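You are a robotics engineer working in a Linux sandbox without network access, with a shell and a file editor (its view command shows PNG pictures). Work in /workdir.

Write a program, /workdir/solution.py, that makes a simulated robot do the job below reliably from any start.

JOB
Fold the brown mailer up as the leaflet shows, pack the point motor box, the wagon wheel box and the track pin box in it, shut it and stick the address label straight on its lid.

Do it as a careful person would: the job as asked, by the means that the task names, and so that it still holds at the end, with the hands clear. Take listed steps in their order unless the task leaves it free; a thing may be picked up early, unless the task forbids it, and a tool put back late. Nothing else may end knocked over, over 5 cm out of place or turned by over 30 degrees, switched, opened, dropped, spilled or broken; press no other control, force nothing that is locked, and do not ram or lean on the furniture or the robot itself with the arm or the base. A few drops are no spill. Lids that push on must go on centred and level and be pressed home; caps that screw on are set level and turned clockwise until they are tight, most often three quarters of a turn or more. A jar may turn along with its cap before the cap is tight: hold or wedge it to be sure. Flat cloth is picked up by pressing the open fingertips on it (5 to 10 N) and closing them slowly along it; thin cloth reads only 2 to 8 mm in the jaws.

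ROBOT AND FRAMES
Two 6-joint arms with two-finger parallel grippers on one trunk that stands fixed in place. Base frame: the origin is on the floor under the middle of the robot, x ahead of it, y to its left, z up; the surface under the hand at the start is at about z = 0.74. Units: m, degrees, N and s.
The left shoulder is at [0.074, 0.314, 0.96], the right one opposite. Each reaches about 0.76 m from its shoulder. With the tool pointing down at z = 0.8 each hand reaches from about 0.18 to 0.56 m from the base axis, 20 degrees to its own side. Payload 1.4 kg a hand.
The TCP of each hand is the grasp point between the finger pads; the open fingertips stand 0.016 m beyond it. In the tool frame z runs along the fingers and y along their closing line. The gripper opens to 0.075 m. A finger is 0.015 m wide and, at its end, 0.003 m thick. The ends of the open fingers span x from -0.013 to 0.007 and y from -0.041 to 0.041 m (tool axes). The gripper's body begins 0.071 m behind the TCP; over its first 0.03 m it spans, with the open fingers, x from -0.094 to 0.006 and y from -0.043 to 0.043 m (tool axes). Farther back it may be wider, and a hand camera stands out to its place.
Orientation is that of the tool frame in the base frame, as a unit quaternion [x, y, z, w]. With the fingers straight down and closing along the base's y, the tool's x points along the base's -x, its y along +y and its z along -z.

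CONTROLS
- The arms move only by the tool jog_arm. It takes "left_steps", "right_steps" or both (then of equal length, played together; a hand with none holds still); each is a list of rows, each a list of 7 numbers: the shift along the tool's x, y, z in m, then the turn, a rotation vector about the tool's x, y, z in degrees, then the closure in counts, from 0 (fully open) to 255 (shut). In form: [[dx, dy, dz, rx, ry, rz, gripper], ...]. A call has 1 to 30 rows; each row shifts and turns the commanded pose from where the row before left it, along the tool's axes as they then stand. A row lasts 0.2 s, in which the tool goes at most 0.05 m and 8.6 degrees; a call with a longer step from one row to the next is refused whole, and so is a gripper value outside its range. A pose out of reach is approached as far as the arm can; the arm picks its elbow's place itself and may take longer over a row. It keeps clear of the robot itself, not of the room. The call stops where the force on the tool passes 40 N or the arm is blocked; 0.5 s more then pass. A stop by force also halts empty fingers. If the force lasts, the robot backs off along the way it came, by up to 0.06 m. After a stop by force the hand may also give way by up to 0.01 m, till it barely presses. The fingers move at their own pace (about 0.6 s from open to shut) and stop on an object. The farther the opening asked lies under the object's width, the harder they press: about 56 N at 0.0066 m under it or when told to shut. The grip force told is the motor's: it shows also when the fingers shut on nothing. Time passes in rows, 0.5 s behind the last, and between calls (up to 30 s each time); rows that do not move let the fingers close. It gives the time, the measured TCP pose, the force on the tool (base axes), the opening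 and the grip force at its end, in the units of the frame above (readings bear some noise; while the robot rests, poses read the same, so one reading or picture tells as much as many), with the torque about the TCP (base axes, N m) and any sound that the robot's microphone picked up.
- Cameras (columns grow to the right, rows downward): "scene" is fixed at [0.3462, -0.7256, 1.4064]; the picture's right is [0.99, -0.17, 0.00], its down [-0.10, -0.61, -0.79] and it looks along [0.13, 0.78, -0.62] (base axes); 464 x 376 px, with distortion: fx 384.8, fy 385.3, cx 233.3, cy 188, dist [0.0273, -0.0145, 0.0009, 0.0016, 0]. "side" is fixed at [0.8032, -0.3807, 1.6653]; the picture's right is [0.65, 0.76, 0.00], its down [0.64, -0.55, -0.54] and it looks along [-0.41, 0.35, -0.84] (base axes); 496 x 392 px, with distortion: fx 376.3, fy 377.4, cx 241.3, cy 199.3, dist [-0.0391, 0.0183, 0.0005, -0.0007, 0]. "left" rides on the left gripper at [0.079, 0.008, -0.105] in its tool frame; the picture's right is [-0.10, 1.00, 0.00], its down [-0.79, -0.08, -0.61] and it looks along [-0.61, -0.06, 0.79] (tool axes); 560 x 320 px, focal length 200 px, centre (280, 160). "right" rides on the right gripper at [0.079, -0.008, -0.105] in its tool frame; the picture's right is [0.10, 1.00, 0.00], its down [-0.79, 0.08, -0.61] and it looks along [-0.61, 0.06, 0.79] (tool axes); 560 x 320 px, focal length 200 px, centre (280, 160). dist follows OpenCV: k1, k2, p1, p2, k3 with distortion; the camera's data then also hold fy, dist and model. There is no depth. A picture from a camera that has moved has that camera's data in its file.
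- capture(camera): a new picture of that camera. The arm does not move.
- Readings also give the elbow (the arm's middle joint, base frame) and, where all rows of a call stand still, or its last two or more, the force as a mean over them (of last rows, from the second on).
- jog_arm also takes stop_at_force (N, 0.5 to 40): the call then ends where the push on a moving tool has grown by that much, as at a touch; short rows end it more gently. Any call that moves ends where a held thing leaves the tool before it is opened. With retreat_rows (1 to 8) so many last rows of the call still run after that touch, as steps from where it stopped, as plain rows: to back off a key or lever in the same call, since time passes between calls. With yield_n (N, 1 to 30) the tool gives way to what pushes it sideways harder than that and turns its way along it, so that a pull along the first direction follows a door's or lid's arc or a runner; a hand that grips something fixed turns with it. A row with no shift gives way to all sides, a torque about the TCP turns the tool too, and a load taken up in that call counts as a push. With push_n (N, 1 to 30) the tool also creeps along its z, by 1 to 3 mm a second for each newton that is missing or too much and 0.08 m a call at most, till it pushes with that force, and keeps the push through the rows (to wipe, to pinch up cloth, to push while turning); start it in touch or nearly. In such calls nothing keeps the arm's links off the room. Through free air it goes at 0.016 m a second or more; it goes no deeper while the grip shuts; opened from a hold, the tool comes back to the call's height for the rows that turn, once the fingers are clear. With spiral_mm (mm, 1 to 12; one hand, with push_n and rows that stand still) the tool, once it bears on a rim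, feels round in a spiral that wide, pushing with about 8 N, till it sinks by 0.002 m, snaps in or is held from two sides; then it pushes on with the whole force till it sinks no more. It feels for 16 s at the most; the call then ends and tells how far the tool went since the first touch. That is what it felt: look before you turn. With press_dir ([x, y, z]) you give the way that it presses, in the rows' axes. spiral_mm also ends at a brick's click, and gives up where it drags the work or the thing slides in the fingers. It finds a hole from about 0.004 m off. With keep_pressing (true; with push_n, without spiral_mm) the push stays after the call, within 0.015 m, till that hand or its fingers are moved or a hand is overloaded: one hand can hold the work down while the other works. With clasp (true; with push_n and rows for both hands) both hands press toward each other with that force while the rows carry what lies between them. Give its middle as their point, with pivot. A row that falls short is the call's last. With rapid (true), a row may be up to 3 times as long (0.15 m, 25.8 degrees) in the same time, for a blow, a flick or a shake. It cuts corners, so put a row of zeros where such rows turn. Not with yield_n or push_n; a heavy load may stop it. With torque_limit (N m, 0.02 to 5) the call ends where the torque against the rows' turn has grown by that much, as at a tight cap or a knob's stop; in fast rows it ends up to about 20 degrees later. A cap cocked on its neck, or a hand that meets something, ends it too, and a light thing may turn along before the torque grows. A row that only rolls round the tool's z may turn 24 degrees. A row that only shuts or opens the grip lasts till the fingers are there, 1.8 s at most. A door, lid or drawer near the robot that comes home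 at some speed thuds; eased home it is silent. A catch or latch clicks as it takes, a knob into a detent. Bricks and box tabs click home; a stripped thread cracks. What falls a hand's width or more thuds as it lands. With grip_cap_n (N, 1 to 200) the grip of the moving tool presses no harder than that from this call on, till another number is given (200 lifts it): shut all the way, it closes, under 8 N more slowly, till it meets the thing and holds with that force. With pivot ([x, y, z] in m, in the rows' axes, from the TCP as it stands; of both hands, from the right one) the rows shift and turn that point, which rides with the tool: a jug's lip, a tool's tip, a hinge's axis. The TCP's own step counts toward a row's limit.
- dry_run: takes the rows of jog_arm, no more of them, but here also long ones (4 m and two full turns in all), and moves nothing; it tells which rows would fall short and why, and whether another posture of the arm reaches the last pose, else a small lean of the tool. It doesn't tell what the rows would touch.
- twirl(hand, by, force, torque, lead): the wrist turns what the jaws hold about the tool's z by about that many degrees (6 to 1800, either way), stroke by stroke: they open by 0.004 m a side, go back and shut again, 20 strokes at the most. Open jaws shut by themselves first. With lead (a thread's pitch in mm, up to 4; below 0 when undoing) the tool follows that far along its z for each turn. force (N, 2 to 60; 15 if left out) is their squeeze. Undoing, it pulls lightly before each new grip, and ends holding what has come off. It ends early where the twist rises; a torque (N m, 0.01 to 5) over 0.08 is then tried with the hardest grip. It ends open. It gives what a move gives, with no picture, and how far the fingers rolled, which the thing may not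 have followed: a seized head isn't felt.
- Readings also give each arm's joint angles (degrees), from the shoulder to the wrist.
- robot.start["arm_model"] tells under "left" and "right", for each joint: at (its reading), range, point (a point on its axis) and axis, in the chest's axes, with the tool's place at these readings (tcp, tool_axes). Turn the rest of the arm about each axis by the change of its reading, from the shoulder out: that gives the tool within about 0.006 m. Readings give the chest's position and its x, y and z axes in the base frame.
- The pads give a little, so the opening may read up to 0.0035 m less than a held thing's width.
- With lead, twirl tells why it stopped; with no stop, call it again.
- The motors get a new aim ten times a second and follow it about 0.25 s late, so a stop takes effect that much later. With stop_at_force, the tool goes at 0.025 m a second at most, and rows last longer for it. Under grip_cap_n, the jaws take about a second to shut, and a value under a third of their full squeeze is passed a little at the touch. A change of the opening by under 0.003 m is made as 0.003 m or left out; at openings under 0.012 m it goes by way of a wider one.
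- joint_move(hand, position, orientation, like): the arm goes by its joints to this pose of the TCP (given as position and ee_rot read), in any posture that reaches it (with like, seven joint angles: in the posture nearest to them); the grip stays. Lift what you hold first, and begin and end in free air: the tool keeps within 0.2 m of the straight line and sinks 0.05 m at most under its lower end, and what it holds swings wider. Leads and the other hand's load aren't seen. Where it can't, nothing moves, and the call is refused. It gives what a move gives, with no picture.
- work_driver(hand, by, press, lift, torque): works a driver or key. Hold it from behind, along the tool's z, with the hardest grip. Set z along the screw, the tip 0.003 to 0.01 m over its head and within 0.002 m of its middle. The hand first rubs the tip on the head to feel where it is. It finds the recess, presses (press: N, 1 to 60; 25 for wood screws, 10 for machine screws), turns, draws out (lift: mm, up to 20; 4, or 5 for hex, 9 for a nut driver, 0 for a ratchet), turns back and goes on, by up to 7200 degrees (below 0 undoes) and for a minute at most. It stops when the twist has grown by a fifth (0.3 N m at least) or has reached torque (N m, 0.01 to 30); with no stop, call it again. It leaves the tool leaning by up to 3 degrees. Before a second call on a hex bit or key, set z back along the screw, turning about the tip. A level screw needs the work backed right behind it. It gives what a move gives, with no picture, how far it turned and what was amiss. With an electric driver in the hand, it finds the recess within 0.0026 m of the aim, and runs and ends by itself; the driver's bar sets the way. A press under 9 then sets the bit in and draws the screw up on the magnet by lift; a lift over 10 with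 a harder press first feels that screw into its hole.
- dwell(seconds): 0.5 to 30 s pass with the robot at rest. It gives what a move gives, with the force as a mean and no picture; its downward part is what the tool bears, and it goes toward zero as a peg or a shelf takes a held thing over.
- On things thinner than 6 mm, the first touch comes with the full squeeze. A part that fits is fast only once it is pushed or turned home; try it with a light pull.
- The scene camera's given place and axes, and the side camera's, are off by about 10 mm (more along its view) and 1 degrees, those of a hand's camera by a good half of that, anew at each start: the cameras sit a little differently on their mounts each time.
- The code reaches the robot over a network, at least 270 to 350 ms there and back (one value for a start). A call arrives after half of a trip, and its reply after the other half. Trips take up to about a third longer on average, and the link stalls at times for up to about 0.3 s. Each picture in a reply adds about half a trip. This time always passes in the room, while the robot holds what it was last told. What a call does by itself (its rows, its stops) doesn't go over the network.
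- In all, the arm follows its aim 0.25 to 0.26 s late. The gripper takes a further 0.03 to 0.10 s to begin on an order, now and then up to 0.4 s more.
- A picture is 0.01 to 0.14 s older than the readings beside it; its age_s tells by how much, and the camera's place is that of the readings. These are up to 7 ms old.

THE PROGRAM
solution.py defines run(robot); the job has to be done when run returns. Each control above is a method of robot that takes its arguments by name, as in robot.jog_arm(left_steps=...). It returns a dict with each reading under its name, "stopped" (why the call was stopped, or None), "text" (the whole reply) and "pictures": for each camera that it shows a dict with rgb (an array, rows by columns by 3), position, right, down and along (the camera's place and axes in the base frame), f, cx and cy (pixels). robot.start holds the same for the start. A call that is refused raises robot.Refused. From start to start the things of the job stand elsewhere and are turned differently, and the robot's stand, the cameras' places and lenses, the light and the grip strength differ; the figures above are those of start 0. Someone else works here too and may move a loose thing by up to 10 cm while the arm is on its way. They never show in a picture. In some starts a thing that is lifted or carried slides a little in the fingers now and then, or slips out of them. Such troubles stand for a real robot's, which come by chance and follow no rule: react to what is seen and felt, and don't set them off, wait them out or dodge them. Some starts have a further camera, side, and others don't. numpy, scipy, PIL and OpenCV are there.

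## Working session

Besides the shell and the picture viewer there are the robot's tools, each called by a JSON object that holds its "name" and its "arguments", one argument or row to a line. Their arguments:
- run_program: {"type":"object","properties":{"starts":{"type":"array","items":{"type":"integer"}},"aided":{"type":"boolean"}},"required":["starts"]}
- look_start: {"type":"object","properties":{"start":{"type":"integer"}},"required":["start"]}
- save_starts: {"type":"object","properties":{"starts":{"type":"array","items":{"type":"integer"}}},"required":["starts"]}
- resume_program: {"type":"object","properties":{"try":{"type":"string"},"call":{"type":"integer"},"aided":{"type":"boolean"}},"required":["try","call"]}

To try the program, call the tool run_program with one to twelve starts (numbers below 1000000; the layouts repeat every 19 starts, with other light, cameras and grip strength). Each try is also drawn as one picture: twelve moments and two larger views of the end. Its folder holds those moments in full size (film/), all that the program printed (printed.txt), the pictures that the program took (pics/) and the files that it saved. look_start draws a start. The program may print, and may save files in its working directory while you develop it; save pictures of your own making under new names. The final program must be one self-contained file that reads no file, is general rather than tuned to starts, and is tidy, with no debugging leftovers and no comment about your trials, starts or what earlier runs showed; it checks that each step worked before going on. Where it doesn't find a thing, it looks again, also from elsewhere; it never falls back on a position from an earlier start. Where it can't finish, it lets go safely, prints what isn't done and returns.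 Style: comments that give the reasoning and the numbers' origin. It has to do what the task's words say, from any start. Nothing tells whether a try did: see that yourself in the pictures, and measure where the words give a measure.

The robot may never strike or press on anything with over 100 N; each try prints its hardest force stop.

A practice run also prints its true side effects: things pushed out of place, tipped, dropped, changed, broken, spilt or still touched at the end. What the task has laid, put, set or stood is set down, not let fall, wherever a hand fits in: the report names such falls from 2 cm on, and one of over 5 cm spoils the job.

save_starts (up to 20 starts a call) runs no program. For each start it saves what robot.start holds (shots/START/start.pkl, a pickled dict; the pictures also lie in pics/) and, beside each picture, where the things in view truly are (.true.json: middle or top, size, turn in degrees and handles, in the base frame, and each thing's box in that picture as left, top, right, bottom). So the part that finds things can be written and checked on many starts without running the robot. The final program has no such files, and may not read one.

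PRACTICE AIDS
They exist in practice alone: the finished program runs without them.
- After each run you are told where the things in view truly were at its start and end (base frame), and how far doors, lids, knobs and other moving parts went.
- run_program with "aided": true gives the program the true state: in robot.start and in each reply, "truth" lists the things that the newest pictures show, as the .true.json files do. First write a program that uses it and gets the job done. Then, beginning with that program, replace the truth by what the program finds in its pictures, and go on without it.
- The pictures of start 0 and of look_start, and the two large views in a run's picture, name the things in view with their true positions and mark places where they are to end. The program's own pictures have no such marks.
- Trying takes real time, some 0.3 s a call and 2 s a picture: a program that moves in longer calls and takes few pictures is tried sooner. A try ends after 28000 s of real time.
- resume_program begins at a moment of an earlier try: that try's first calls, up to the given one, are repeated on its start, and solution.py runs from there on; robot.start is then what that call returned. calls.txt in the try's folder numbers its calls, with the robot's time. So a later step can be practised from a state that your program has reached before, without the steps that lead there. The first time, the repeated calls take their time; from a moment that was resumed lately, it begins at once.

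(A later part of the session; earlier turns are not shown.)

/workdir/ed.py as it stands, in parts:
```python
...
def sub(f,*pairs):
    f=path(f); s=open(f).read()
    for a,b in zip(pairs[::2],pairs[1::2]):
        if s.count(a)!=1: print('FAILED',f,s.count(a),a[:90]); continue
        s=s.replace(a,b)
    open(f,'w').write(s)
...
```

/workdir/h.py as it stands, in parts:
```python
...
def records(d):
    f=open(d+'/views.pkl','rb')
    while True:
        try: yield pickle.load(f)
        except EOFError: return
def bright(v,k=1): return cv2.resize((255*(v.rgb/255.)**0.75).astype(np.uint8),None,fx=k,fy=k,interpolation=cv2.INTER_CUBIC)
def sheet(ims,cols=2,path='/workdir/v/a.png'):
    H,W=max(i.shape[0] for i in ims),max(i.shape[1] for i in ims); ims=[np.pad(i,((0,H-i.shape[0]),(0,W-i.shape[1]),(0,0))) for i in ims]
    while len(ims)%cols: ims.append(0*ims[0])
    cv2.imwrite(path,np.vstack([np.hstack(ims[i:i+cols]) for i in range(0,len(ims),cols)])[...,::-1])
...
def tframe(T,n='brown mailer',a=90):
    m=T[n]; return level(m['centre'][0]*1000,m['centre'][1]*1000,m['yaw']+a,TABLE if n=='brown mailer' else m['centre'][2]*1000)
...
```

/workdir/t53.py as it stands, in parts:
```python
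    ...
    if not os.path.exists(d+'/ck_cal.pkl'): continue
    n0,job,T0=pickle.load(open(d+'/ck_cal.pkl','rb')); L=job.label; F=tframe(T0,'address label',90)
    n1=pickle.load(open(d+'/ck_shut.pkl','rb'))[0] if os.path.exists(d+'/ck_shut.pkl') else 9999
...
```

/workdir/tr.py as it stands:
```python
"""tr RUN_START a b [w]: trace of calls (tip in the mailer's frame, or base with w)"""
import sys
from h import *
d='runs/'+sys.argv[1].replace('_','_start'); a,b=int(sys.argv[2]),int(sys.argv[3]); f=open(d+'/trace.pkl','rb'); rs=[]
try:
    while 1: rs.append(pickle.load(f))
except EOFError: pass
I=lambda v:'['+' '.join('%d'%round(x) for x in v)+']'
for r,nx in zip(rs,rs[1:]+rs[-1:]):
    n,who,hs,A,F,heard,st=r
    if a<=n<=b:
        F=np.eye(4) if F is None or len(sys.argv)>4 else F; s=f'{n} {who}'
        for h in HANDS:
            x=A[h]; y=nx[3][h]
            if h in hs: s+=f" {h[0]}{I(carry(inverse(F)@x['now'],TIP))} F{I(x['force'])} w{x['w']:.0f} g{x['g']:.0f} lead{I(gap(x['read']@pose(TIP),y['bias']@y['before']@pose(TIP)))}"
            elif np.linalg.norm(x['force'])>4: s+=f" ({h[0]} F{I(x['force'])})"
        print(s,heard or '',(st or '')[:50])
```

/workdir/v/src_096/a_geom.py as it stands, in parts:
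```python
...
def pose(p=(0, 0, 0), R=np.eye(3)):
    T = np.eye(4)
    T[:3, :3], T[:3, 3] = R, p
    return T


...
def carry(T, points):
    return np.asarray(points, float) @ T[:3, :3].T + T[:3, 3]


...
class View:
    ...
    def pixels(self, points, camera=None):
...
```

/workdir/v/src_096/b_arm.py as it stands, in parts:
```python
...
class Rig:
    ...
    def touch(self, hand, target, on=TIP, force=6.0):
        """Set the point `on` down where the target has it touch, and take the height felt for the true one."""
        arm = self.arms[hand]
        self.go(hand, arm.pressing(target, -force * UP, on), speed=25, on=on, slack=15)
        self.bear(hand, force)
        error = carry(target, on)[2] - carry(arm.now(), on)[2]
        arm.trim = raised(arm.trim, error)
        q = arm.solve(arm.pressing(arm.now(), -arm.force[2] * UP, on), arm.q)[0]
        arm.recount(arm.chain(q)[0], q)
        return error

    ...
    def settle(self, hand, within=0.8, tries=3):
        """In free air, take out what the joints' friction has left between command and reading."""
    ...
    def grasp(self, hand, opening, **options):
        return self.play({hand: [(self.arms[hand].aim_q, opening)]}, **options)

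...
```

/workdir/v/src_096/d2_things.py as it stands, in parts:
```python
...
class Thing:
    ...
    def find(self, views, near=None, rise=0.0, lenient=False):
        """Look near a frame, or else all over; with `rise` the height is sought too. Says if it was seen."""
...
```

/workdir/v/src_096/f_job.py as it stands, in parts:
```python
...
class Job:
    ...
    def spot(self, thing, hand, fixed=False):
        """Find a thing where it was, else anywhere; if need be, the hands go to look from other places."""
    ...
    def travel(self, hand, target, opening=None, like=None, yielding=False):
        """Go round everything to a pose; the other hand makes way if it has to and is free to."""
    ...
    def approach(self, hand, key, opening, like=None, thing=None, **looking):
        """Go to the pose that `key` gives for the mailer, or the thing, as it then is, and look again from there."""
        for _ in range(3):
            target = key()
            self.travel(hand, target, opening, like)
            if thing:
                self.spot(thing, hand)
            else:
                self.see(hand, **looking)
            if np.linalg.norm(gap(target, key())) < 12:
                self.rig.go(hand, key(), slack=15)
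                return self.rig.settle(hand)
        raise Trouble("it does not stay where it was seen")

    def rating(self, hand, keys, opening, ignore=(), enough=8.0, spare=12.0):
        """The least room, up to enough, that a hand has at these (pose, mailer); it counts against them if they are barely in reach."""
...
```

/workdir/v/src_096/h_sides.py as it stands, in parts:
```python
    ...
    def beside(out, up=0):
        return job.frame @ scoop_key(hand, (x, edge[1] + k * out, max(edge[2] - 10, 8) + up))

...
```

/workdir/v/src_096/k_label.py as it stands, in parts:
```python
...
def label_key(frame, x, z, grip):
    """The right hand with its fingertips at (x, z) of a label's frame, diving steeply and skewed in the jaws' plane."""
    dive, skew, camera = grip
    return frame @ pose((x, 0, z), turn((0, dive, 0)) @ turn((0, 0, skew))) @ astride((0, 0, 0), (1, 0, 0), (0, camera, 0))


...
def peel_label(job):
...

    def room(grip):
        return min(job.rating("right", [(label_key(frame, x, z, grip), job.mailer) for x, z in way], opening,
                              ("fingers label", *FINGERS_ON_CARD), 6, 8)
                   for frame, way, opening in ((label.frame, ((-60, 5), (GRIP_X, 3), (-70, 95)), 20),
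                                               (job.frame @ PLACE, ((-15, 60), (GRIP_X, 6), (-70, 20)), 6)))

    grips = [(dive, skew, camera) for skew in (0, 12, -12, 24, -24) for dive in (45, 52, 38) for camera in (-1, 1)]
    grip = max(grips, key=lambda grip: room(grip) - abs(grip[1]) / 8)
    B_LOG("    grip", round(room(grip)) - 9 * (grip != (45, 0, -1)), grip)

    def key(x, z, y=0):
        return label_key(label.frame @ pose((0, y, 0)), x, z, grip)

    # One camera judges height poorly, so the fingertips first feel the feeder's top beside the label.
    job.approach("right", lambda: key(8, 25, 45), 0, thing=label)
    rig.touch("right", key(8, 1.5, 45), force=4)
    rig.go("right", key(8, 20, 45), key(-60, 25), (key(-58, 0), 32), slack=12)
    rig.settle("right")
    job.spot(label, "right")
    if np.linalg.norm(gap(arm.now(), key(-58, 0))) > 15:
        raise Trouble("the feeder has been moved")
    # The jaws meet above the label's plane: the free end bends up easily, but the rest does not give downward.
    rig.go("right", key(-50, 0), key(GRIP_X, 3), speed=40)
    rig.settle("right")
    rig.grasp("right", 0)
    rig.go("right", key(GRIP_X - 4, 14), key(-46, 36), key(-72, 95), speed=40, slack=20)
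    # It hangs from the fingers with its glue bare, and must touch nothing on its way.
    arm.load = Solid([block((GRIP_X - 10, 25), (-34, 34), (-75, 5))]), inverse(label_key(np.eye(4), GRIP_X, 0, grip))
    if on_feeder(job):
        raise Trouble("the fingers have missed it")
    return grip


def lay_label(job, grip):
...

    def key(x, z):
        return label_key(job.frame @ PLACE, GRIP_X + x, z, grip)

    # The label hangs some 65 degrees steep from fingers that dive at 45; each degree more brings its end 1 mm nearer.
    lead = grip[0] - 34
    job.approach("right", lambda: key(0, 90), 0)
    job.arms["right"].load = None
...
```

```bash
cd /workdir; for s in 84 85 103 104; do echo == $s; ./lg 097_$s fake last 12; n=$(grep '^CHECK fake' runs/097_start$s/log.txt | awk '{print $3}'); python3 tr.py 097_$s $n 99 w | cut -c1-150; done
```

```text
== 84
CHECK fake 43 60s cpu7 [468 -10] 0
 grip 6 (45, 0, -1)
 STOP 59 stopped in row 1 (right hand): the force on the tool passed its limit at 40 N (the readings are from after the
 r=_play(rig,paths,*a,**k)
lib.Trouble: the move was stopped: stopped in row 1 (right hand): the force on the tool passed its limit at 40 N (the readings are from afte

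46 travel:132 approach:167 r[495 -296 840] F[0 -1 0] w0 g41 lead[0 -1 0 0 0 0]  
48 approach:173 peel_label:48 r[490 -297 838] F[1 1 -1] w0 g41 lead[1 0 2 0 -1 0]  
49 settle:384 approach:174 r[492 -297 840] F[1 1 -1] w0 g41 lead[2 0 2 0 -1 1]  
50 touch:354 peel_label:49 r[488 -298 815] F[-4 0 5] w0 g41 lead[-3 1 -4 1 1 0]  
51 peel_label:50 body0:10 r[436 -346 820] F[0 0 1] w32 g0 lead[1 1 0 0 0 0]  
52 settle:384 peel_label:51 r[431 -345 815] F[1 1 -1] w32 g0 lead[-1 0 -1 0 0 0]  
53 settle:384 peel_label:51 r[429 -347 814] F[1 0 -1] w32 g0 lead[0 1 0 0 0 0]  
54 settle:384 peel_label:51 r[428 -345 814] F[0 1 -1] w32 g0 lead[1 0 1 0 0 0]  
56 peel_label:56 body0:10 r[459 -343 819] F[-1 1 1] w32 g0 lead[0 0 -1 0 0 -1]  
57 settle:384 peel_label:57 r[460 -343 818] F[-1 1 0] w32 g0 lead[-1 0 -2 0 0 0]  
58 settle:384 peel_label:57 r[459 -344 818] F[0 -1 0] w32 g0 lead[-1 0 -2 0 0 0]  
59 grasp:387 peel_label:58 r[465 -346 826] F[-4 0 5] w0 g54 lead[-7 2 -9 1 3 0]  stopped in row 1 (right hand): the force on the to
== 85
CHECK fake 35 49s cpu7 [468 -10] 0
 grip -3 (45, 12, 1)
 feeder 0 False 41.8 (array([-3.8]), array([2.8]))
38 travel:132 approach:167 r[427 -412 840] F[-1 0 1] w0 g39 lead[0 0 0 0 0 -1]  
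40 approach:173 peel_label:48 r[422 -413 837] F[0 0 0] w0 g39 lead[1 -1 2 -1 0 0]  
41 settle:384 approach:174 r[424 -413 842] F[1 0 -2] w0 g39 lead[0 -1 1 0 0 0]  
42 settle:384 approach:174 r[423 -414 842] F[-1 0 1] w0 g38 lead[0 0 0 0 0 0]  
43 settle:384 approach:174 r[424 -414 840] F[-1 0 0] w0 g39 lead[-1 0 0 0 0 0]  
44 touch:354 peel_label:49 r[422 -414 816] F[1 0 4] w0 g40 lead[-3 -1 -5 -1 1 0]  
45 peel_label:50 body0:10 r[360 -462 815] F[0 0 0] w33 g0 lead[0 1 0 0 -1 0]  
46 settle:384 peel_label:51 r[360 -462 814] F[0 0 0] w33 g0 lead[-1 0 0 0 0 0]  
48 peel_label:56 body0:10 r[392 -459 819] F[-1 1 0] w33 g0 lead[0 -1 -1 0 0 0]  
49 settle:384 peel_label:57 r[394 -462 818] F[-1 0 1] w33 g0 lead[-1 0 -1 0 0 -1]  
50 settle:384 peel_label:57 r[393 -461 817] F[0 0 0] w33 g0 lead[0 -1 0 0 0 0]  
51 settle:384 peel_label:57 r[393 -461 818] F[0 -1 0] w33 g0 lead[0 0 1 0 0 0]  
52 grasp:387 peel_label:58 r[396 -459 826] F[-1 -1 3] w0 g53 lead[-3 -2 -7 -1 2 -1]  
53 peel_label:59 body0:10 r[349 -464 908] F[1 0 -1] w0 g53 lead[42 1 -92 0 0 0]  
== 103
CHECK fake 43 61s cpu7 [468 -10] 0
 grip 6 (45, 0, -1)
 feeder 0 False 47.6 (array([-4.2]), array([3.1]))
46 travel:132 approach:167 r[492 -293 842] F[0 0 0] w0 g42 lead[1 -4 -2 0 0 0]  
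48 approach:173 peel_label:48 r[489 -293 839] F[0 0 -1] w0 g43 lead[2 -2 1 0 0 0]  
49 settle:384 approach:174 r[491 -296 841] F[1 1 0] w0 g43 lead[2 -1 0 0 0 0]  
50 settle:384 approach:174 r[491 -296 840] F[-1 0 0] w0 g43 lead[1 0 0 0 0 1]  
51 settle:384 approach:174 r[491 -294 840] F[1 0 -1] w0 g43 lead[1 -1 0 0 0 0]  
52 touch:354 peel_label:49 r[487 -296 814] F[-6 0 7] w0 g42 lead[-3 1 -6 0 1 0]  
53 bear:348 touch:355 r[488 -296 815] F[-2 0 4] w0 g42 lead[-3 1 -5 0 2 0]  
54 peel_label:50 body0:10 r[430 -343 817] F[-1 1 2] w32 g0 lead[2 -1 -1 0 0 0]  
55 settle:384 peel_label:51 r[429 -345 815] F[0 1 1] w32 g0 lead[1 -1 -1 0 0 0]  
56 settle:384 peel_label:51 r[428 -345 814] F[1 0 0] w32 g0 lead[2 -1 0 0 0 0]  
57 settle:384 peel_label:51 r[428 -346 815] F[0 1 0] w32 g0 lead[1 0 0 0 0 0]  
59 peel_label:56 body0:10 r[459 -343 820] F[-2 0 2] w32 g0 lead[1 -1 -2 0 0 0]  
60 settle:384 peel_label:57 r[460 -342 818] F[-1 -1 0] w32 g0 lead[0 -2 -2 0 0 0]  
61 settle:384 peel_label:57 r[458 -344 817] F[1 0 0] w32 g0 lead[0 -1 -1 0 0 0]  
62 settle:384 peel_label:57 r[458 -343 817] F[1 -1 0] w32 g0 lead[0 -1 0 0 0 0]  
63 grasp:387 peel_label:58 r[464 -345 826] F[-4 1 5] w0 g59 lead[-6 1 -9 0 2 0]  
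64 peel_label:59 body0:10 r[414 -347 909] F[0 0 0] w0 g59 lead[43 2 -90 0 0 0]  
== 104
CHECK fake 35 54s cpu9 [468 -10] 0
 grip -3 (45, 12, 1)
 STOP 51 stopped in row 6 (right hand): the force on the tool passed its limit at 46 N (the readings are from after the
,n): r=_go(rig,h,*keys[i:i+n],**k)
 r=_play(rig,paths,*a,**k)
lib.Trouble: the move was stopped: stopped in row 6 (right hand): the force on the tool passed its limit at 46 N (the readings are from afte

38 travel:132 approach:167 r[430 -415 839] F[0 -1 1] w0 g41 lead[-1 1 1 0 0 0]  
40 travel:132 approach:167 r[415 -419 840] F[0 2 1] w0 g41 lead[-2 2 0 0 0 0]  
44 travel:132 spot:102 r[421 -329 919] F[1 -1 0] w75 g0 lead[-1 -1 1 0 0 0]  
48 approach:173 peel_label:48 r[426 -416 841] F[-1 -2 3] w75 g0 lead[-1 0 -1 0 0 0]  
49 settle:384 approach:174 r[426 -416 841] F[-1 0 4] w75 g0 lead[-1 0 -3 0 0 0]  
50 settle:384 approach:174 r[426 -416 841] F[-2 -1 5] w75 g0 lead[-2 1 -4 0 0 0]  
51 touch:354 peel_label:49 r[425 -414 841] F[-5 -1 8] w75 g0 lead[-2 -2 -4 -4 3 0]  stopped in row 6 (right hand): the force on the to
```

```bash
cd /workdir; cat > t63.py <<'E'
from h import *
ims=[]
for d in sys.argv[1:]:
    d='runs/'+d.replace('_','_start'); n0,job,T0=pickle.load(open(d+'/ck_fake.pkl','rb'))
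    lab=job.label; F0=lab.frame
    for r in records(d):
        if r[0]=='view' and r[1]>n0 and r[2].hand=='right':
            v=r[2]; T=tframe(r[3],'address label',90); lab.frame=F0
            s=lab.find([v],F0); print(d,r[1],'start',gap(T,F0)[[0,1,5]],s,round(lab.quality,2),gap(T,lab.frame)[[0,1,5]],end=' | ')
            s=lab.find([v],T); print(s,round(lab.quality,2),gap(T,lab.frame)[[0,1,5]])
            if d.endswith('104'):
                im=bright(v); 
                for p,w in zip(v.pixels(carry(lab.frame,lab.rough[:,:3])),lab.rough[:,6]):
                    if abs(p).max()<2000: cv2.circle(im,tuple(int(c) for c in p),2,(0,255,0) if w>0 else (255,0,0),-1)
                L=((lab.looks[0](v)+1)*127).astype(np.uint8)*(1-v.hidden)+64*v.hidden
                ims+=[im[::-1,::-1],np.dstack([L]*3)[::-1,::-1]]
sheet(ims,2)
E
python3 t63.py 097_84 097_85 097_103 097_104
```

```text
runs/097_start84 47 start [ 0.6 -3.5 -1.1] True 0.87 [-1.1 -2.9  0. ] | True 0.87 [ 0.2 -3.   0. ]
runs/097_start84 55 start [ 0.6 -3.5 -1.1] True 0.93 [-0.8 -2.8 -0.2] | True 0.93 [-0.8 -2.6 -0.2]
runs/097_start85 39 start [ 5.4 -4.9  0.1] True 0.69 [ 0.5 -6.  -1. ] | True 0.68 [ 0.6 -5.8 -0.4]
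runs/097_start85 47 start [ 5.4 -4.9  0.1] True 0.89 [ 4.1 -5.8  0.3] | True 0.9 [ 4.1 -5.8  0.6]
runs/097_start85 54 start [55.4  0.1  2.1] False 0.54 [55.4  0.1  2.1] | False 0.02 [55.4  0.1  2.1]
runs/097_start103 47 start [-0.5 -2.9 -1.1] True 0.84 [-2.  -1.4  0.2] | True 0.84 [-2.1 -1.5  0.2]
runs/097_start103 58 start [-0.5 -2.9 -1.1] True 0.86 [ 2.7 -2.8 -0.9] | True 0.86 [ 2.8 -2.6 -1.1]
runs/097_start103 65 start [51.5  1.1 -1.1] False 0.06 [51.5  1.1 -1.1] | False 0.32 [51.5  1.1 -1.1]
runs/097_start104 39 start [ 6.1 -6.4 -0.2] True 0.61 [ -5.2 -10.4   3.9] | True 0.61 [ -5.2 -10.3   3.9]
runs/097_start104 41 start [ 6.1 -6.4 -0.2] True 0.68 [ 8.5 -9.1  5.4] | True 0.63 [13.3 -9.6  9.6]
runs/097_start104 45 start [ 6.1 -6.4 -0.2] True 0.88 [ 3.2 -9.4 -0.6] | True 0.88 [ 3.2 -9.2 -0.4]
```

View /workdir/v/a.png

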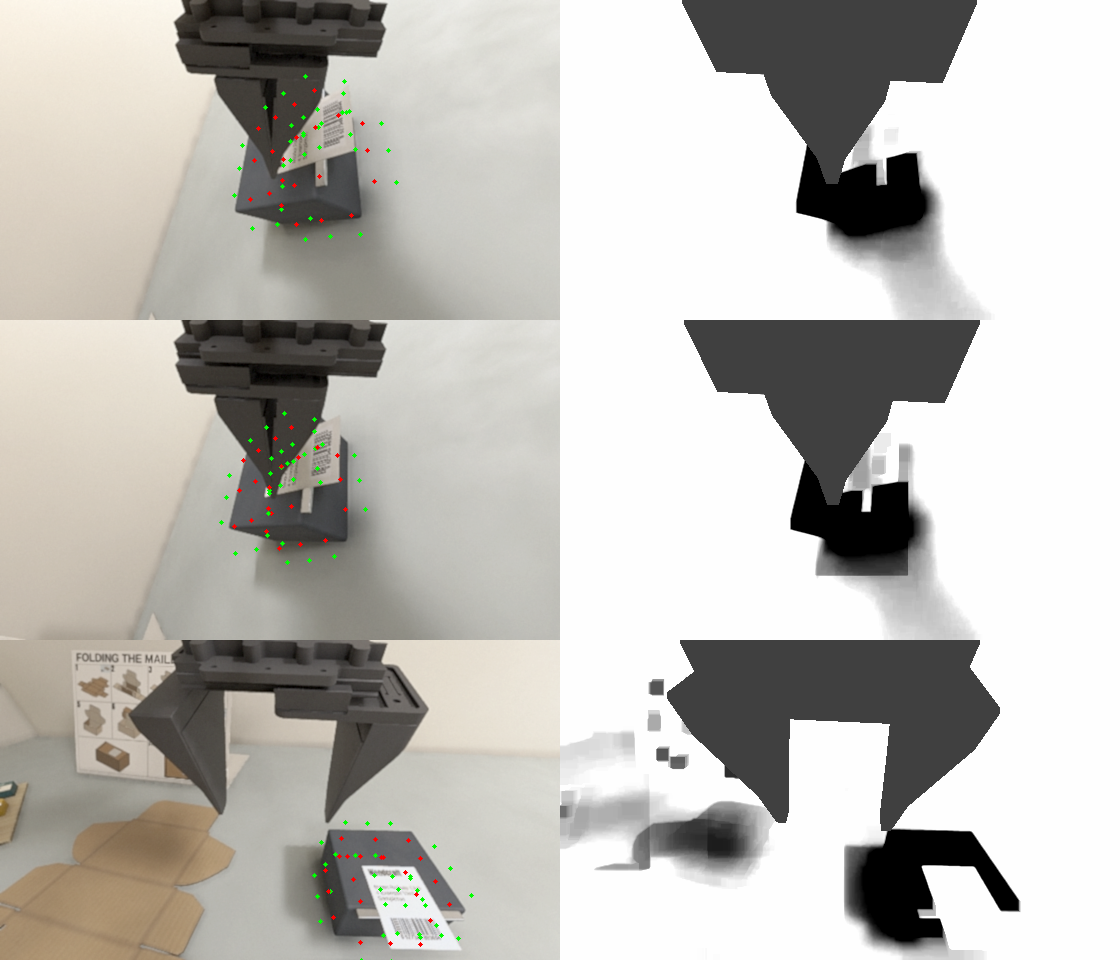

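```bash
cd /workdir; cat ed.py; cat > e1.py <<'E'
from ed import *
sub('k_label','''    def room(grip):
        return min(job.rating("right", [(label_key(frame, x, z, grip), job.mailer) for x, z in way], opening,
                              ("fingers label", *FINGERS_ON_CARD), 6, 8)
                   for frame, way, opening in ((label.frame, ((-60, 5), (GRIP_X, 3), (-70, 95)), 20),
''','''    def beside(grip):
        """On the side away from the camera, the fingers neither hide nor shade the label."""
        return label.frame @ pose((0, -45 * grip[2], 0))

    def room(grip):
        return min(job.rating("right", [(label_key(frame, x, z, grip), job.mailer) for x, z in way], opening,
                              ("fingers label", *FINGERS_ON_CARD), 6, 8)
                   for frame, way, opening in ((beside(grip), ((8, 5),), 0), (label.frame, ((-60, 5), (GRIP_X, 3), (-70, 95)), 20),
''','''    def key(x, z, y=0):
        return label_key(label.frame @ pose((0, y, 0)), x, z, grip)
''','''    def key(x, z):
        return label_key(label.frame, x, z, grip)

    def feeler(z):
        return label_key(beside(grip), 8, z, grip)
''','''lambda: key(8, 25, 45), 0''','''lambda: feeler(25), 0''','key(8, 1.5, 45)','feeler(1.5)','key(8, 20, 45)','feeler(20)',
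'''    # The jaws meet above the label's plane: the free end bends up easily, but the rest does not give downward.
    rig.go("right", key(-50, 0), key(GRIP_X, 3), speed=40)
    rig.settle("right")
    rig.grasp("right", 0)
''','''    # The lower finger passes under the free end and lifts it. The jaws then meet in line with the
    # feeder's edge, for the label bends there but does not give downward.
    rig.go("right", key(-50, 0), key(GRIP_X, 3), speed=40)
    rig.settle("right")
    rig.go("right", key(GRIP_X + 6, 10), speed=20)
    if rig.grasp("right", 0, may_stop=True):
        rig.grasp("right", 0)
''')
sub('f_job','''            self.travel(hand, target, opening, like)
            if thing:
                self.spot(thing, hand)
            else:
                self.see(hand, **looking)
            if np.linalg.norm(gap(target, key())) < 12:
''','''            self.travel(hand, target, opening, like)
            arrived = self.arms[hand].aim_q
            if thing:
                self.spot(thing, hand)      # which may send the hand off to look
            else:
                self.see(hand, **looking)
            if self.arms[hand].aim_q is arrived and np.linalg.norm(gap(target, key())) < 12:
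''')
sub('b_arm','''speed=25, on=on, slack=15)
        self.bear''','''speed=25, on=on, slack=15, may_stop=True)
        self.bear''')
E
python3 e1.py; cat src/i_pack.py
```

```text
import glob,sys
sys.tracebacklimit=0
def path(f): return f if '/' in f else glob.glob('/workdir/src/'+f+'*')[0]
def sub(f,*pairs):
    f=path(f); s=open(f).read()
    for a,b in zip(pairs[::2],pairs[1::2]):
        if s.count(a)!=1: print('FAILED',f,s.count(a),a[:90]); continue
        s=s.replace(a,b)
    open(f,'w').write(s)
def cut(f,a,b,new):
    f=path(f); s=open(f).read()
    if s.count(a)!=1: return print('FAILED cut',f,s.count(a),a[:90])
    i=s.index(a); k=s.index(b,i+1) if b else len(s)
    open(f,'w').write(s[:i]+new+s[k:])


# ---------------------------------------------------------------- packing

CORNER = np.array([8.0, 0.0, 16.0])     # the fingertip's lowest corner when the hand is pitched forward


def box_grips(job, box, base):
    """Ways to carry a box, the plainest first: (pick pose on the box's top, pose in the mailer, width between the jaws).

    The fingers end 2.5 mm above the box's underside, so that it can be set on a wider one.
    """
    length, width, height = box.size
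    sides = [(a, length, width) for a in (0, 180)] + [(a, width, length) for a in (90, 270) if length < OPEN - 12]

    @cache
    def laid(pitch, along, across):
        grips = [(fork((off, 0, 2.5), 0, pitch, 0, CORNER), level(min(48.5 - along / 2, 18), 0, facing, base))
                 for facing in (0, -12) for off in (0, 10, 20, -10) if abs(off) < along / 2 - 9]
        return max(((job.rating("left", [(job.frame @ raised(place @ grip, up), job.mailer) for up in (0, 90 - base)], across + 12,
                                tuple("fingers " + n for n in ("floor", *(b.name for b in job.boxes))), 6), grip, place)
                    for grip, place in grips), key=lambda r: r[0])

    # Jaws that close askew turn the light box straight; that serves where the arm is at full stretch.
    for skew, (yaw, along, across), pitch in product((0, 14, -14, 26, -26), sides, (34, 40, 28, 46, 20)):
        room, grip, place = laid(pitch, along, across)
        if not skew or across < 55:
            yield room, level(0, 0, yaw + skew, -height) @ grip, place, grip, across, min(across + 22 + abs(skew) // 3, OPEN)


def take_box(job, box, base):
    """Pick a box up; returns its place in the mailer and the hand's pose on its underside."""
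    rig, arm = job.rig, job.arms["left"]
    for _ in range(5):
        before, rated = box.frame, []
        for room, key, *rest in box_grips(job, box, base):
            if not rated or room > max(r[0] for r in rated):
                keys = [(raised(box.frame @ key, up), job.mailer) for up in (0, 55)]
                rated.append((min(room, job.rating("left", keys, rest[-1], ("fingers board", "fingers " + box.name), 6)), key, *rest))
                if rated[-1][0] >= 6:
                    break
        room, key, place, grip, across, opening = max(rated, key=lambda r: r[0])
        B_LOG("    grip", round(room), box.name, yaw_of(key) - 180, key[2, 2], across)
        job.travel("left", raised(box.frame @ key, 55), opening)
        job.spot(box, "left")
        if np.linalg.norm(gap(before, box.frame)) < 18:
            break
    rig.go("left", raised(box.frame @ key, 20), slack=12)
    rig.settle("left")
    job.spot(box, "left")
    if np.linalg.norm(gap(arm.now(), raised(box.frame @ key, 20))) > 18:
        raise Trouble("it does not stay where it was seen")
    rig.go("left", raised(box.frame @ key, 7), speed=50, slack=12)
    rig.settle("left")
    under = raised(box.frame @ key, -2.5)       # the open fingertips feel what the box lies on
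    rig.touch("left", under, CORNER, 5)
    rig.go("left", box.frame @ key, speed=25, slack=12)
    rig.pinch("left", across - 5, across + 3, grip_cap_n=15)     # the full squeeze would crush such thin card
    return place, grip, across


def put_box(job, box, place, grip, across):
    rig, arm, height = job.rig, job.arms["left"], box.size[2]
    turned = level(0, 0, 0 if across == box.size[1] else 90, height)
    arm.load, box.frame = (box.solid, inverse(grip) @ turned), None
    rig.go("left", raised(arm.true(arm.aim_q), 45), slack=20)
    job.approach("left", lambda: raised(job.frame @ place @ grip, 95 - place[2, 3]), 0)
    if arm.opening < across - 5:
        raise Trouble("it has slipped out of the fingers")
    # It may have slid in the fingers; the hand's camera shows by how much.
    held = arm.now() @ arm.load[1]
    if box.find([rig.look("left")], held, rise=2):
        B_LOG("    slid", 0, gap(held, box.frame)[[0, 1, 2, 5]], box.quality)
        grip = grip @ inverse(arm.now()) @ pose(np.clip(held[:3, 3] - box.frame[:3, 3], -15, 15)) @ arm.now()
    box.frame = None
    for up, speed in ((86 - place[2, 3], 120), (12, 120), (-1, 30)):
        rig.go("left", raised(job.frame @ place @ grip, up), speed=speed)
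        if up > 0:
            rig.settle("left")
    arm.load, box.frame = None, job.frame @ place @ turned
    rig.grasp("left", min(across + 12, OPEN), grip_cap_n=200)
    rig.go("left", raised(job.frame @ place @ grip, 90 - place[2, 3]))


def pack_box(job, box, base):
    arm = job.arms["left"]

    def inside():
        return (abs(carry(inverse(job.frame), box.frame[:3, 3]) - (0, 0, 40)) < (40, 70, 45)).all()

    def act():
        if box.frame is None:
            job.spot(box, "left")
        place, grip, across = take_box(job, box, base)
        taken = arm.true(arm.aim_q)
        try:
            put_box(job, box, place, grip, across)
        except Trouble:
            if arm.load and arm.opening > across - 5:       # still in the fingers: it is set back, not dropped
                job.travel("left", raised(taken, 45))
                job.rig.go("left", taken, speed=50, slack=20)
            raise

    def check():
        if box.frame is None or inside():
            job.approach("left", lambda: job.frame @ tool((-20, 45, 150), (10, -10), -75), OPEN)
            job.spot(box, "left")
        return inside()

    job.insist(f"packing the {box.name}", act, check)
    job.boxes.remove(box)


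def pack(job):
    """The hand is too wide to lay the boxes side by side; stacked, the largest lowest, they stay 20 mm under the lid."""
    job.park("right")
    shift_mailer(job, lambda: closing_station(job), move_tray)
    base = CARD
    for box in job.boxes[:]:
        pack_box(job, box, base)
        base += box.size[2]
        B_MARK(job, box.name.split()[1])
```

```bash
cd /workdir; cat src/j_close.py; cat src/c_mailer.py
```

```text
# ---------------------------------------------------------------- closing

LID_X = HALF_X + WALL               # the lid's crease on the flat blank
TUCK_X = LID_X + LID
WINGS = [hand + " wing" for hand in HANDS]


def wing_key(job, hand, lid, wing):
    """On a wing from its tip and slightly from outside; this one grip serves to turn both wing and lid."""
    k = SIDE[hand]
    panel = job.mailer.folded({"lid": lid, hand + " wing": wing}).panel(hand + " wing")
    return panel @ astride((LID_X + 62, k * (LID_Y + 43), CARD / 2), (-cosd(33), -k * sind(33), 0), (-sind(33), k * cosd(33), 0))


def wings_in(job):
    job.see("left", {"lid": (-8, 60), **dict.fromkeys(WINGS, (-4, 96))}, least=3, doubt=3)
    return min(job.angles[name] for name in WINGS) > 76 and job.angles["lid"] > 20


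def fold_wings(job):
    """Turn both wings in and lower the lid until they stand inside the side walls, which then hold them."""
    rig = job.rig

    def key(hand, lid=None, wing=None):
        """Where the lid leans back, the hands do not follow it: they are at the end of their reach."""
        return wing_key(job, hand, max(job.angles["lid"], 2) if lid is None else lid, job.angles[hand + " wing"] if wing is None else wing)

    def sweep(lid, wing):
        ends = [(max(job.angles["lid"], 2), lid)] + [(job.angles[name], job.angles[name] if wing is None else wing) for name in WINGS]
        steps = np.linspace(*np.transpose(ends), 2 + int(np.ptp(ends, axis=1).max() / 5))[1:]
        rig.both({hand: [key(hand, step[0], step[1 + i]) for step in steps] for i, hand in enumerate(HANDS)}, 120, 15)
        job.expect(dict(zip(("lid", *WINGS), steps[-1])))

    def act():
        shift_mailer(job, lambda: closing_station(job), move_tray)
        for hand in HANDS:
            job.approach(hand, lambda: withdrawn(key(hand), 45), 30, ranges={"lid": job.angles["lid"] + np.array([-8, 8])})
            job.busy.add(hand)
        rig.both({hand: [key(hand)] for hand in HANDS}, 80, 12)
        for hand in HANDS:
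            rig.pinch(hand, 0.8, 4.5)
        if job.angles["lid"] < 12:
            sweep(62, None)         # so that the lid will rest at some 30 degrees, and keep the wings in
        sweep(10, None)
        sweep(10, 90.5)
        sweep(41, 90.3)
        rig.play({hand: [(arm.aim_q, 24)] for hand, arm in job.arms.items()}, may_stop=True)
        rig.both({hand: [withdrawn(key(hand), 45)] for hand in HANDS}, 80, 15)
        job.busy.clear()
        job.expect({"lid": 36, **dict.fromkeys(WINGS, 87)})

    job.insist("turning the wings in", act, lambda: wings_in(job))


def tuck_key(job, lid, tuck):
    """On the tuck flap from its left edge, so that the last joint turns it."""
    return job.mailer.folded({"lid": lid, "tuck": tuck}).panel("tuck") @ astride((TUCK_X + 44, 62, CARD / 2), (0, -1, 0), (1, 0, 0))


def crease_tuck(job):
    """Bend the tuck flap until it stands at about 50 degrees; a right fingertip keeps the lid from giving way."""
    rig = job.rig

    def prop(back):
        point = carry(unfold({**job.angles, "lid": job.angles["lid"] + 1})["lid"], (LID_X + 30, -35, -back))
        return job.frame @ tool(point, (0, 30), 90, CORNER + (0, 2, 0))

    def beside():
        """The wrist does not turn as far back as the flap stands; the closing jaws gather it in."""
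        keys = [tuck_key(job, job.angles["lid"], tuck) for tuck in (job.angles["tuck"], max(job.angles["tuck"], 14))]
        return pose(keys[0][:3, 3], keys[1][:3, :3])

    def act():
        job.approach("right", lambda: prop(20), 0)
        rig.go("right", prop(0), speed=40)
        rig.settle("right")
        job.busy.add("right")
        tuck = max(job.angles["tuck"], 14)
        job.approach("left", lambda: withdrawn(beside(), 40), 40, like=(10, 50, 110, -50, 10, 110),
                     ranges={name: job.angles[name] + np.array([-8, 8]) for name in ("lid", "tuck")}, doubt=3)
        rig.go("left", beside(), (tuck_key(job, job.angles["lid"] + 2, tuck), 10), speed=60, slack=20)
        rig.pinch("left", 0.8, 4.5)
        job.expect({"lid": 38, "tuck": 54})
        rig.go("left", *(tuck_key(job, 38, a) for a in (*np.linspace(tuck, 98, 7)[1:], 84, 70, 54)), speed=70, slack=20)
        job.release("left", 25, 40)
        rig.go("right", prop(30))
        job.busy.clear()
        job.expect({"lid": 38, "tuck": 48})

    def check():
        job.see("left", {"lid": (20, 70), "tuck": (-10, 90)}, least=2)
        return job.angles["tuck"] > 32

    job.insist("creasing the tuck flap", act, check)


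def vee_key(job, lid, tuck, r=54.0, off=3.0, lean=None, opening=None):
    """The left hand's open fingertips: one on the tuck flap, r from its crease, and one so far off the lid.

    With lean and opening given, only the fingertip on the lid is kept in place.
    """
    panels = unfold({"back": 90, "lid": lid, "tuck": tuck})
    on_tuck, on_lid = carry(panels["tuck"], (TUCK_X + r, 20, 0)), carry(panels["lid"], (TUCK_X - 36, 20, -off))
    point, finger = (on_tuck, -1) if lean is None else (on_lid, 1)
    if lean is None:
        span, normal = on_lid - on_tuck, panels["lid"][:3, 2]
        lean = max(0, np.degrees(np.arctan2(span[2], span[0])))
        opening = np.clip(span @ normal / (normal @ (cosd(lean), 0, sind(lean))), 0 if tuck > 70 else 58, OPEN)
    R = turn((0, -lean, 0)) @ fork((0, 0, 0), 0, 25, -90)[:3, :3]
    return job.frame @ pose(point - R @ (CORNER + (0, finger * opening / 2, 0)), R), opening


def tuck_tip(job):
    """How far the tuck flap's tip is inside the front wall, and how far above it."""
    x, _, z = carry(unfold(job.angles)["tuck"], (TUCK_X + 68, 0, 0))
    return x + HALF_X - CARD / 2, z - WALL


def tucked(job):
    inside, above = tuck_tip(job)
    return above < -3 and (inside > -4 or job.angles["lid"] > 83)     # a flap left outside holds the lid at 75


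def tuck_in(job):
    """Bend the tuck flap to 120 degrees, at which its tip passes inside the front wall, and lower the lid.

    The light mailer slides back under this push until it meets a right fingertip. The lid gives way too,
    and the left fingertip slips on the flap, so each step is watched.
    """
    rig, arm = job.rig, job.arms["left"]

    def behind(back):
        return job.frame @ pose((HALF_X + 4 + back, -22, 64), turn((0, 10, 0))) @ fork((0, 0, 0), 0, 52, 90, CORNER)

    def felt(name, crease, finger):
        """The angle at which this panel would lie against a left fingertip."""
        corners = block((-2, 8), [finger * arm.opening / 2], [16])
        x, _, z = carry(inverse(job.mailer.folded({name: 0}).panel(name)) @ arm.now(), corners).T
        return np.degrees(np.arctan2(z - CARD / 2, x - crease)).max()

    def look():
        """The hand hides much of the lid and a wing hides the flap, so the fingertips' places count for more than the pictures."""
        lid = felt("lid", LID_X, 1)
        job.expect({"lid": lid + 3})
        tuck = felt("tuck", TUCK_X, -1)
        job.expect({"tuck": tuck})
        fit = job.see("left", {"lid": (lid - 3, lid + 16), "tuck": (tuck - 50, tuck + 10)}, least=3, doubt=3)
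        job.expect({"lid": max(job.angles["lid"], felt("lid", LID_X, 1) - 1)})
        tuck = felt("tuck", TUCK_X, -1)
        if job.angles["tuck"] < min(tuck - 22, 90) and fit.leads["tuck"] > 10:
            raise Trouble("the flap has slipped from under the finger")
        job.expect({"tuck": tuck})
        B_LOG("    felt", 0, job.angles["lid"], tuck)

    def steer(push, most, off, *way):
        """Lead the spot of the flap that the fingertip is on to where it lies at these angles.

        The command leads the hand by some 12 mm, mostly for the joints' friction; `push` is the share of that which is kept.
        """
        finger, flap = CORNER - (0, arm.opening / 2, 0), job.mailer.panel("tuck")
        r = np.clip(carry(inverse(flap), carry(arm.now(), finger))[0] - TUCK_X, 20, 58)
        lead = carry(between(arm.now(), arm.true(arm.aim_q), push), finger) - carry(flap, (TUCK_X + r, 20, 0))
        B_LOG("    steer", 0, r, lead, np.array(tuck_tip(job)))
        rig.go("left", *((pose(lead) @ T, w) for T, w in (vee_key(job, *step, min(r, most), off) for step in way)), speed=50, slack=15)
        look()

    job.approach("right", lambda: withdrawn(behind(10), 35), 0)
    rig.go("right", behind(10), speed=40)
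    job.busy.add("right")
    lid, tuck = job.angles["lid"], job.angles["tuck"]
    job.approach("left", lambda: vee_key(job, lid - 1, tuck - 15)[0], vee_key(job, lid - 1, tuck - 15)[1])
    job.busy.add("left")
    if np.linalg.norm(gap(job.arms["right"].now(), behind(0))[:3]) > 35:
        raise Trouble("the mailer has moved away")
    rig.go("right", job.arms["right"].pressing(behind(0), -job.frame[:3, 0]), speed=25)
    keys = [vee_key(job, *step) for step in np.linspace((lid + 2, tuck), (51, 92), 4)]
    rig.go("left", *((arm.pressing(T, 1.5 * job.frame[:3, 0]), w) for T, w in keys), speed=50, slack=15)
    look()
    for _ in range(5):
        steer(1, 58, 3, (job.angles["lid"] - 3, job.angles["tuck"] + 8), (46, min(job.angles["tuck"] + 32, 122)))
        if tuck_tip(job)[0] > 6:
            break
    for off in (-2, -5, -8):    # now the other fingertip leads; let go too early, the tip would spring out over the wall
        if tuck_tip(job)[0] > 2 and tuck_tip(job)[1] > -13:
            steer(0.3, 36, off, ((job.angles["lid"] + 67) / 2, 118), (67, 112))
    if not tucked(job):
        raise Trouble("the flap's tip does not get inside the front wall")
    rig.go("right", behind(10), withdrawn(behind(15), 70), slack=30)
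    # The flap is let go before the lid sinks on: bent in too far, its tip would land on the boxes.
    way = ((min(job.angles["lid"] + 3, 69), 28, 56), (69, 20, 62), (71, 12, OPEN))
    rig.go("left", *(vee_key(job, a, 112, 36, 0, lean, w) for a, lean, w in way), speed=50, slack=15)
    job.expect({"lid": 70, "tuck": 100})
    job.busy.discard("right")
    job.park("right")
    rig.go("left", *(vee_key(job, a, 90, 36, 0, (90 - a) / 2, OPEN) for a in (77, 84, 90)), slack=15, stop_at_force=14)
    job.expect({"lid": 86, "tuck": 90})
    job.lift("left")


def press_lid(job):
    """The flap's friction holds the lid wherever it is left, so its front edge is pressed onto the walls; says if it got there."""
    def key(z):
        return job.frame @ tool((-38, 0, z), (12, -12))

    job.approach("left", lambda: key(110), 0)
    job.rig.go("left", key(TOP + 8), key(TOP), speed=40)
    job.rig.bear("left", 10)
    home = carry(job.arms["left"].now(), TIP)[2] < TABLE + TOP - 1     # 10 N sink a shut lid by some 5 mm
    job.expect({"lid": 91})
    job.lift("left")
    return home


def closing_station(job):
    """Far enough out for the hands to lie level beside the lid, and near enough to reach behind it."""
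    return job.station((468, -10, 0), (5, 12, 2))


def close(job):
    felt = [False]

    def act():
        if job.angles["lid"] < 25 and not wings_in(job):
            fold_wings(job)
        if job.angles["tuck"] < 32:
            crease_tuck(job)
        if not tucked(job):
            tuck_in(job)
        felt.append(press_lid(job))

    def check():
        job.see("left", {"lid": (-8, 94), "tuck": (20, 120)}, least=2)
        return job.angles["lid"] > (83 if felt[-1] else 88) and tucked(job)      # the pictures err by up to 5 degrees

    fold_wings(job)
    B_MARK(job, "wings")
    crease_tuck(job)
    B_MARK(job, "tuck")
    job.insist("shutting the lid", act, check)
    job.expect({"lid": 91, "tuck": 90})
    B_MARK(job, "shut")


# ---------------------------------------------------------------- the mailer

# The mailer's frame lies on the table under the middle of its floor: x runs from the front wall
# to the lid, y to the left. The blank's measures are taken from pictures of it lying flat.
CARD = 3.0
HALF_X, HALF_Y = 56.5, 93.3         # the floor, crease to crease
WALL = 73.2                         # height of a wall, crease to crease
EAR_Y, LID_Y, LID = 90.0, 82.0, 110.0
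TOP = 76.0                          # height of the shut lid's upper face
STRIP, INNER = 6.8, 71.0            # the top and the inner leaf of a side wall


def mirrored(half):
    return half + [(x, -y) for x, y in half[::-1]]


def blank():
    """Panels as name: (parent, point on the crease, crease axis, convex outline), parents first.

    Floor and back wall share a crease that always lies on the table, so both count their angle from the table.
    """
    mid, back, top = CARD / 2, HALF_X + WALL, HALF_Y + WALL
    panels = {"floor": (None, (HALF_X, 0, 0), (0, 1, 0), mirrored([(-HALF_X, HALF_Y), (HALF_X, HALF_Y)])),
              "front": ("floor", (-HALF_X, 0, mid), (0, 1, 0), mirrored([(-129.1, EAR_Y), (-HALF_X, EAR_Y)])),
              "back": (None, (HALF_X, 0, mid), (0, -1, 0), mirrored([(HALF_X, EAR_Y), (back, EAR_Y)])),
              "lid": ("back", (back, 0, mid), (0, -1, 0), mirrored([(back, LID_Y), (back + LID, LID_Y)])),
              "tuck": ("lid", (back + LID, 0, mid), (0, -1, 0),
                       mirrored([(back + LID, 77.4), (290, 77.4), (302.6, 72.3), (307.9, 59.5)]))}
    ear = [(60.5, EAR_Y), (60.5, 142.1), (111.5, 142.1), (126.3, 118), (127.3, EAR_Y)]
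    wing = [(133, LID_Y), (138, 100), (151, 121.5), (165, 134.5), (181, 146), (211, 146), (234, LID_Y)]
    for hand, s in SIDE.items():
        for name, parent, y, outline in (
                ("front ear", "front", EAR_Y, [(-x, y) for x, y in ear]),
                ("back ear", "back", EAR_Y, ear),
                ("outer", "floor", HALF_Y, [(-58, HALF_Y), (-58, top), (58, top), (58, HALF_Y)]),
                ("top", hand + " outer", top, [(-53, top), (-53, top + STRIP), (53, top + STRIP), (53, top)]),
                ("inner", hand + " top", top + STRIP, [(-52.7, top + STRIP), (-51.8, top + STRIP + INNER),
                                                       (51.8, top + STRIP + INNER), (52.7, top + STRIP)]),
                ("wing", "lid", LID_Y, wing)):
            panels[f"{hand} {name}"] = (parent, (0, s * y, mid), (s, 0, 0), [(a, s * b) for a, b in outline])
    # Outlines run anticlockwise, so that an edge's outward normal lies to its right.
    return {n: (p, np.array(c, float), a,
                cv2.convexHull(np.array(o, np.float32))[:, 0].astype(float)) for n, (p, c, a, o) in panels.items()}


PANELS = blank()
CREASES = list(PANELS)
SLABS = {n: Solid([np.array([(*p, z) for p in panel[3] for z in (0, CARD)])]) for n, panel in PANELS.items()}


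def unfold(angles):
    """Pose of every panel in the mailer's frame, from a dict of crease angles (flat where none is given)."""
    poses = {}
    for name, (parent, point, axis, _) in PANELS.items():
        poses[name] = poses.get(parent, np.eye(4)) @ about(point, axis, angles.get(name, 0.0))
    return poses
```

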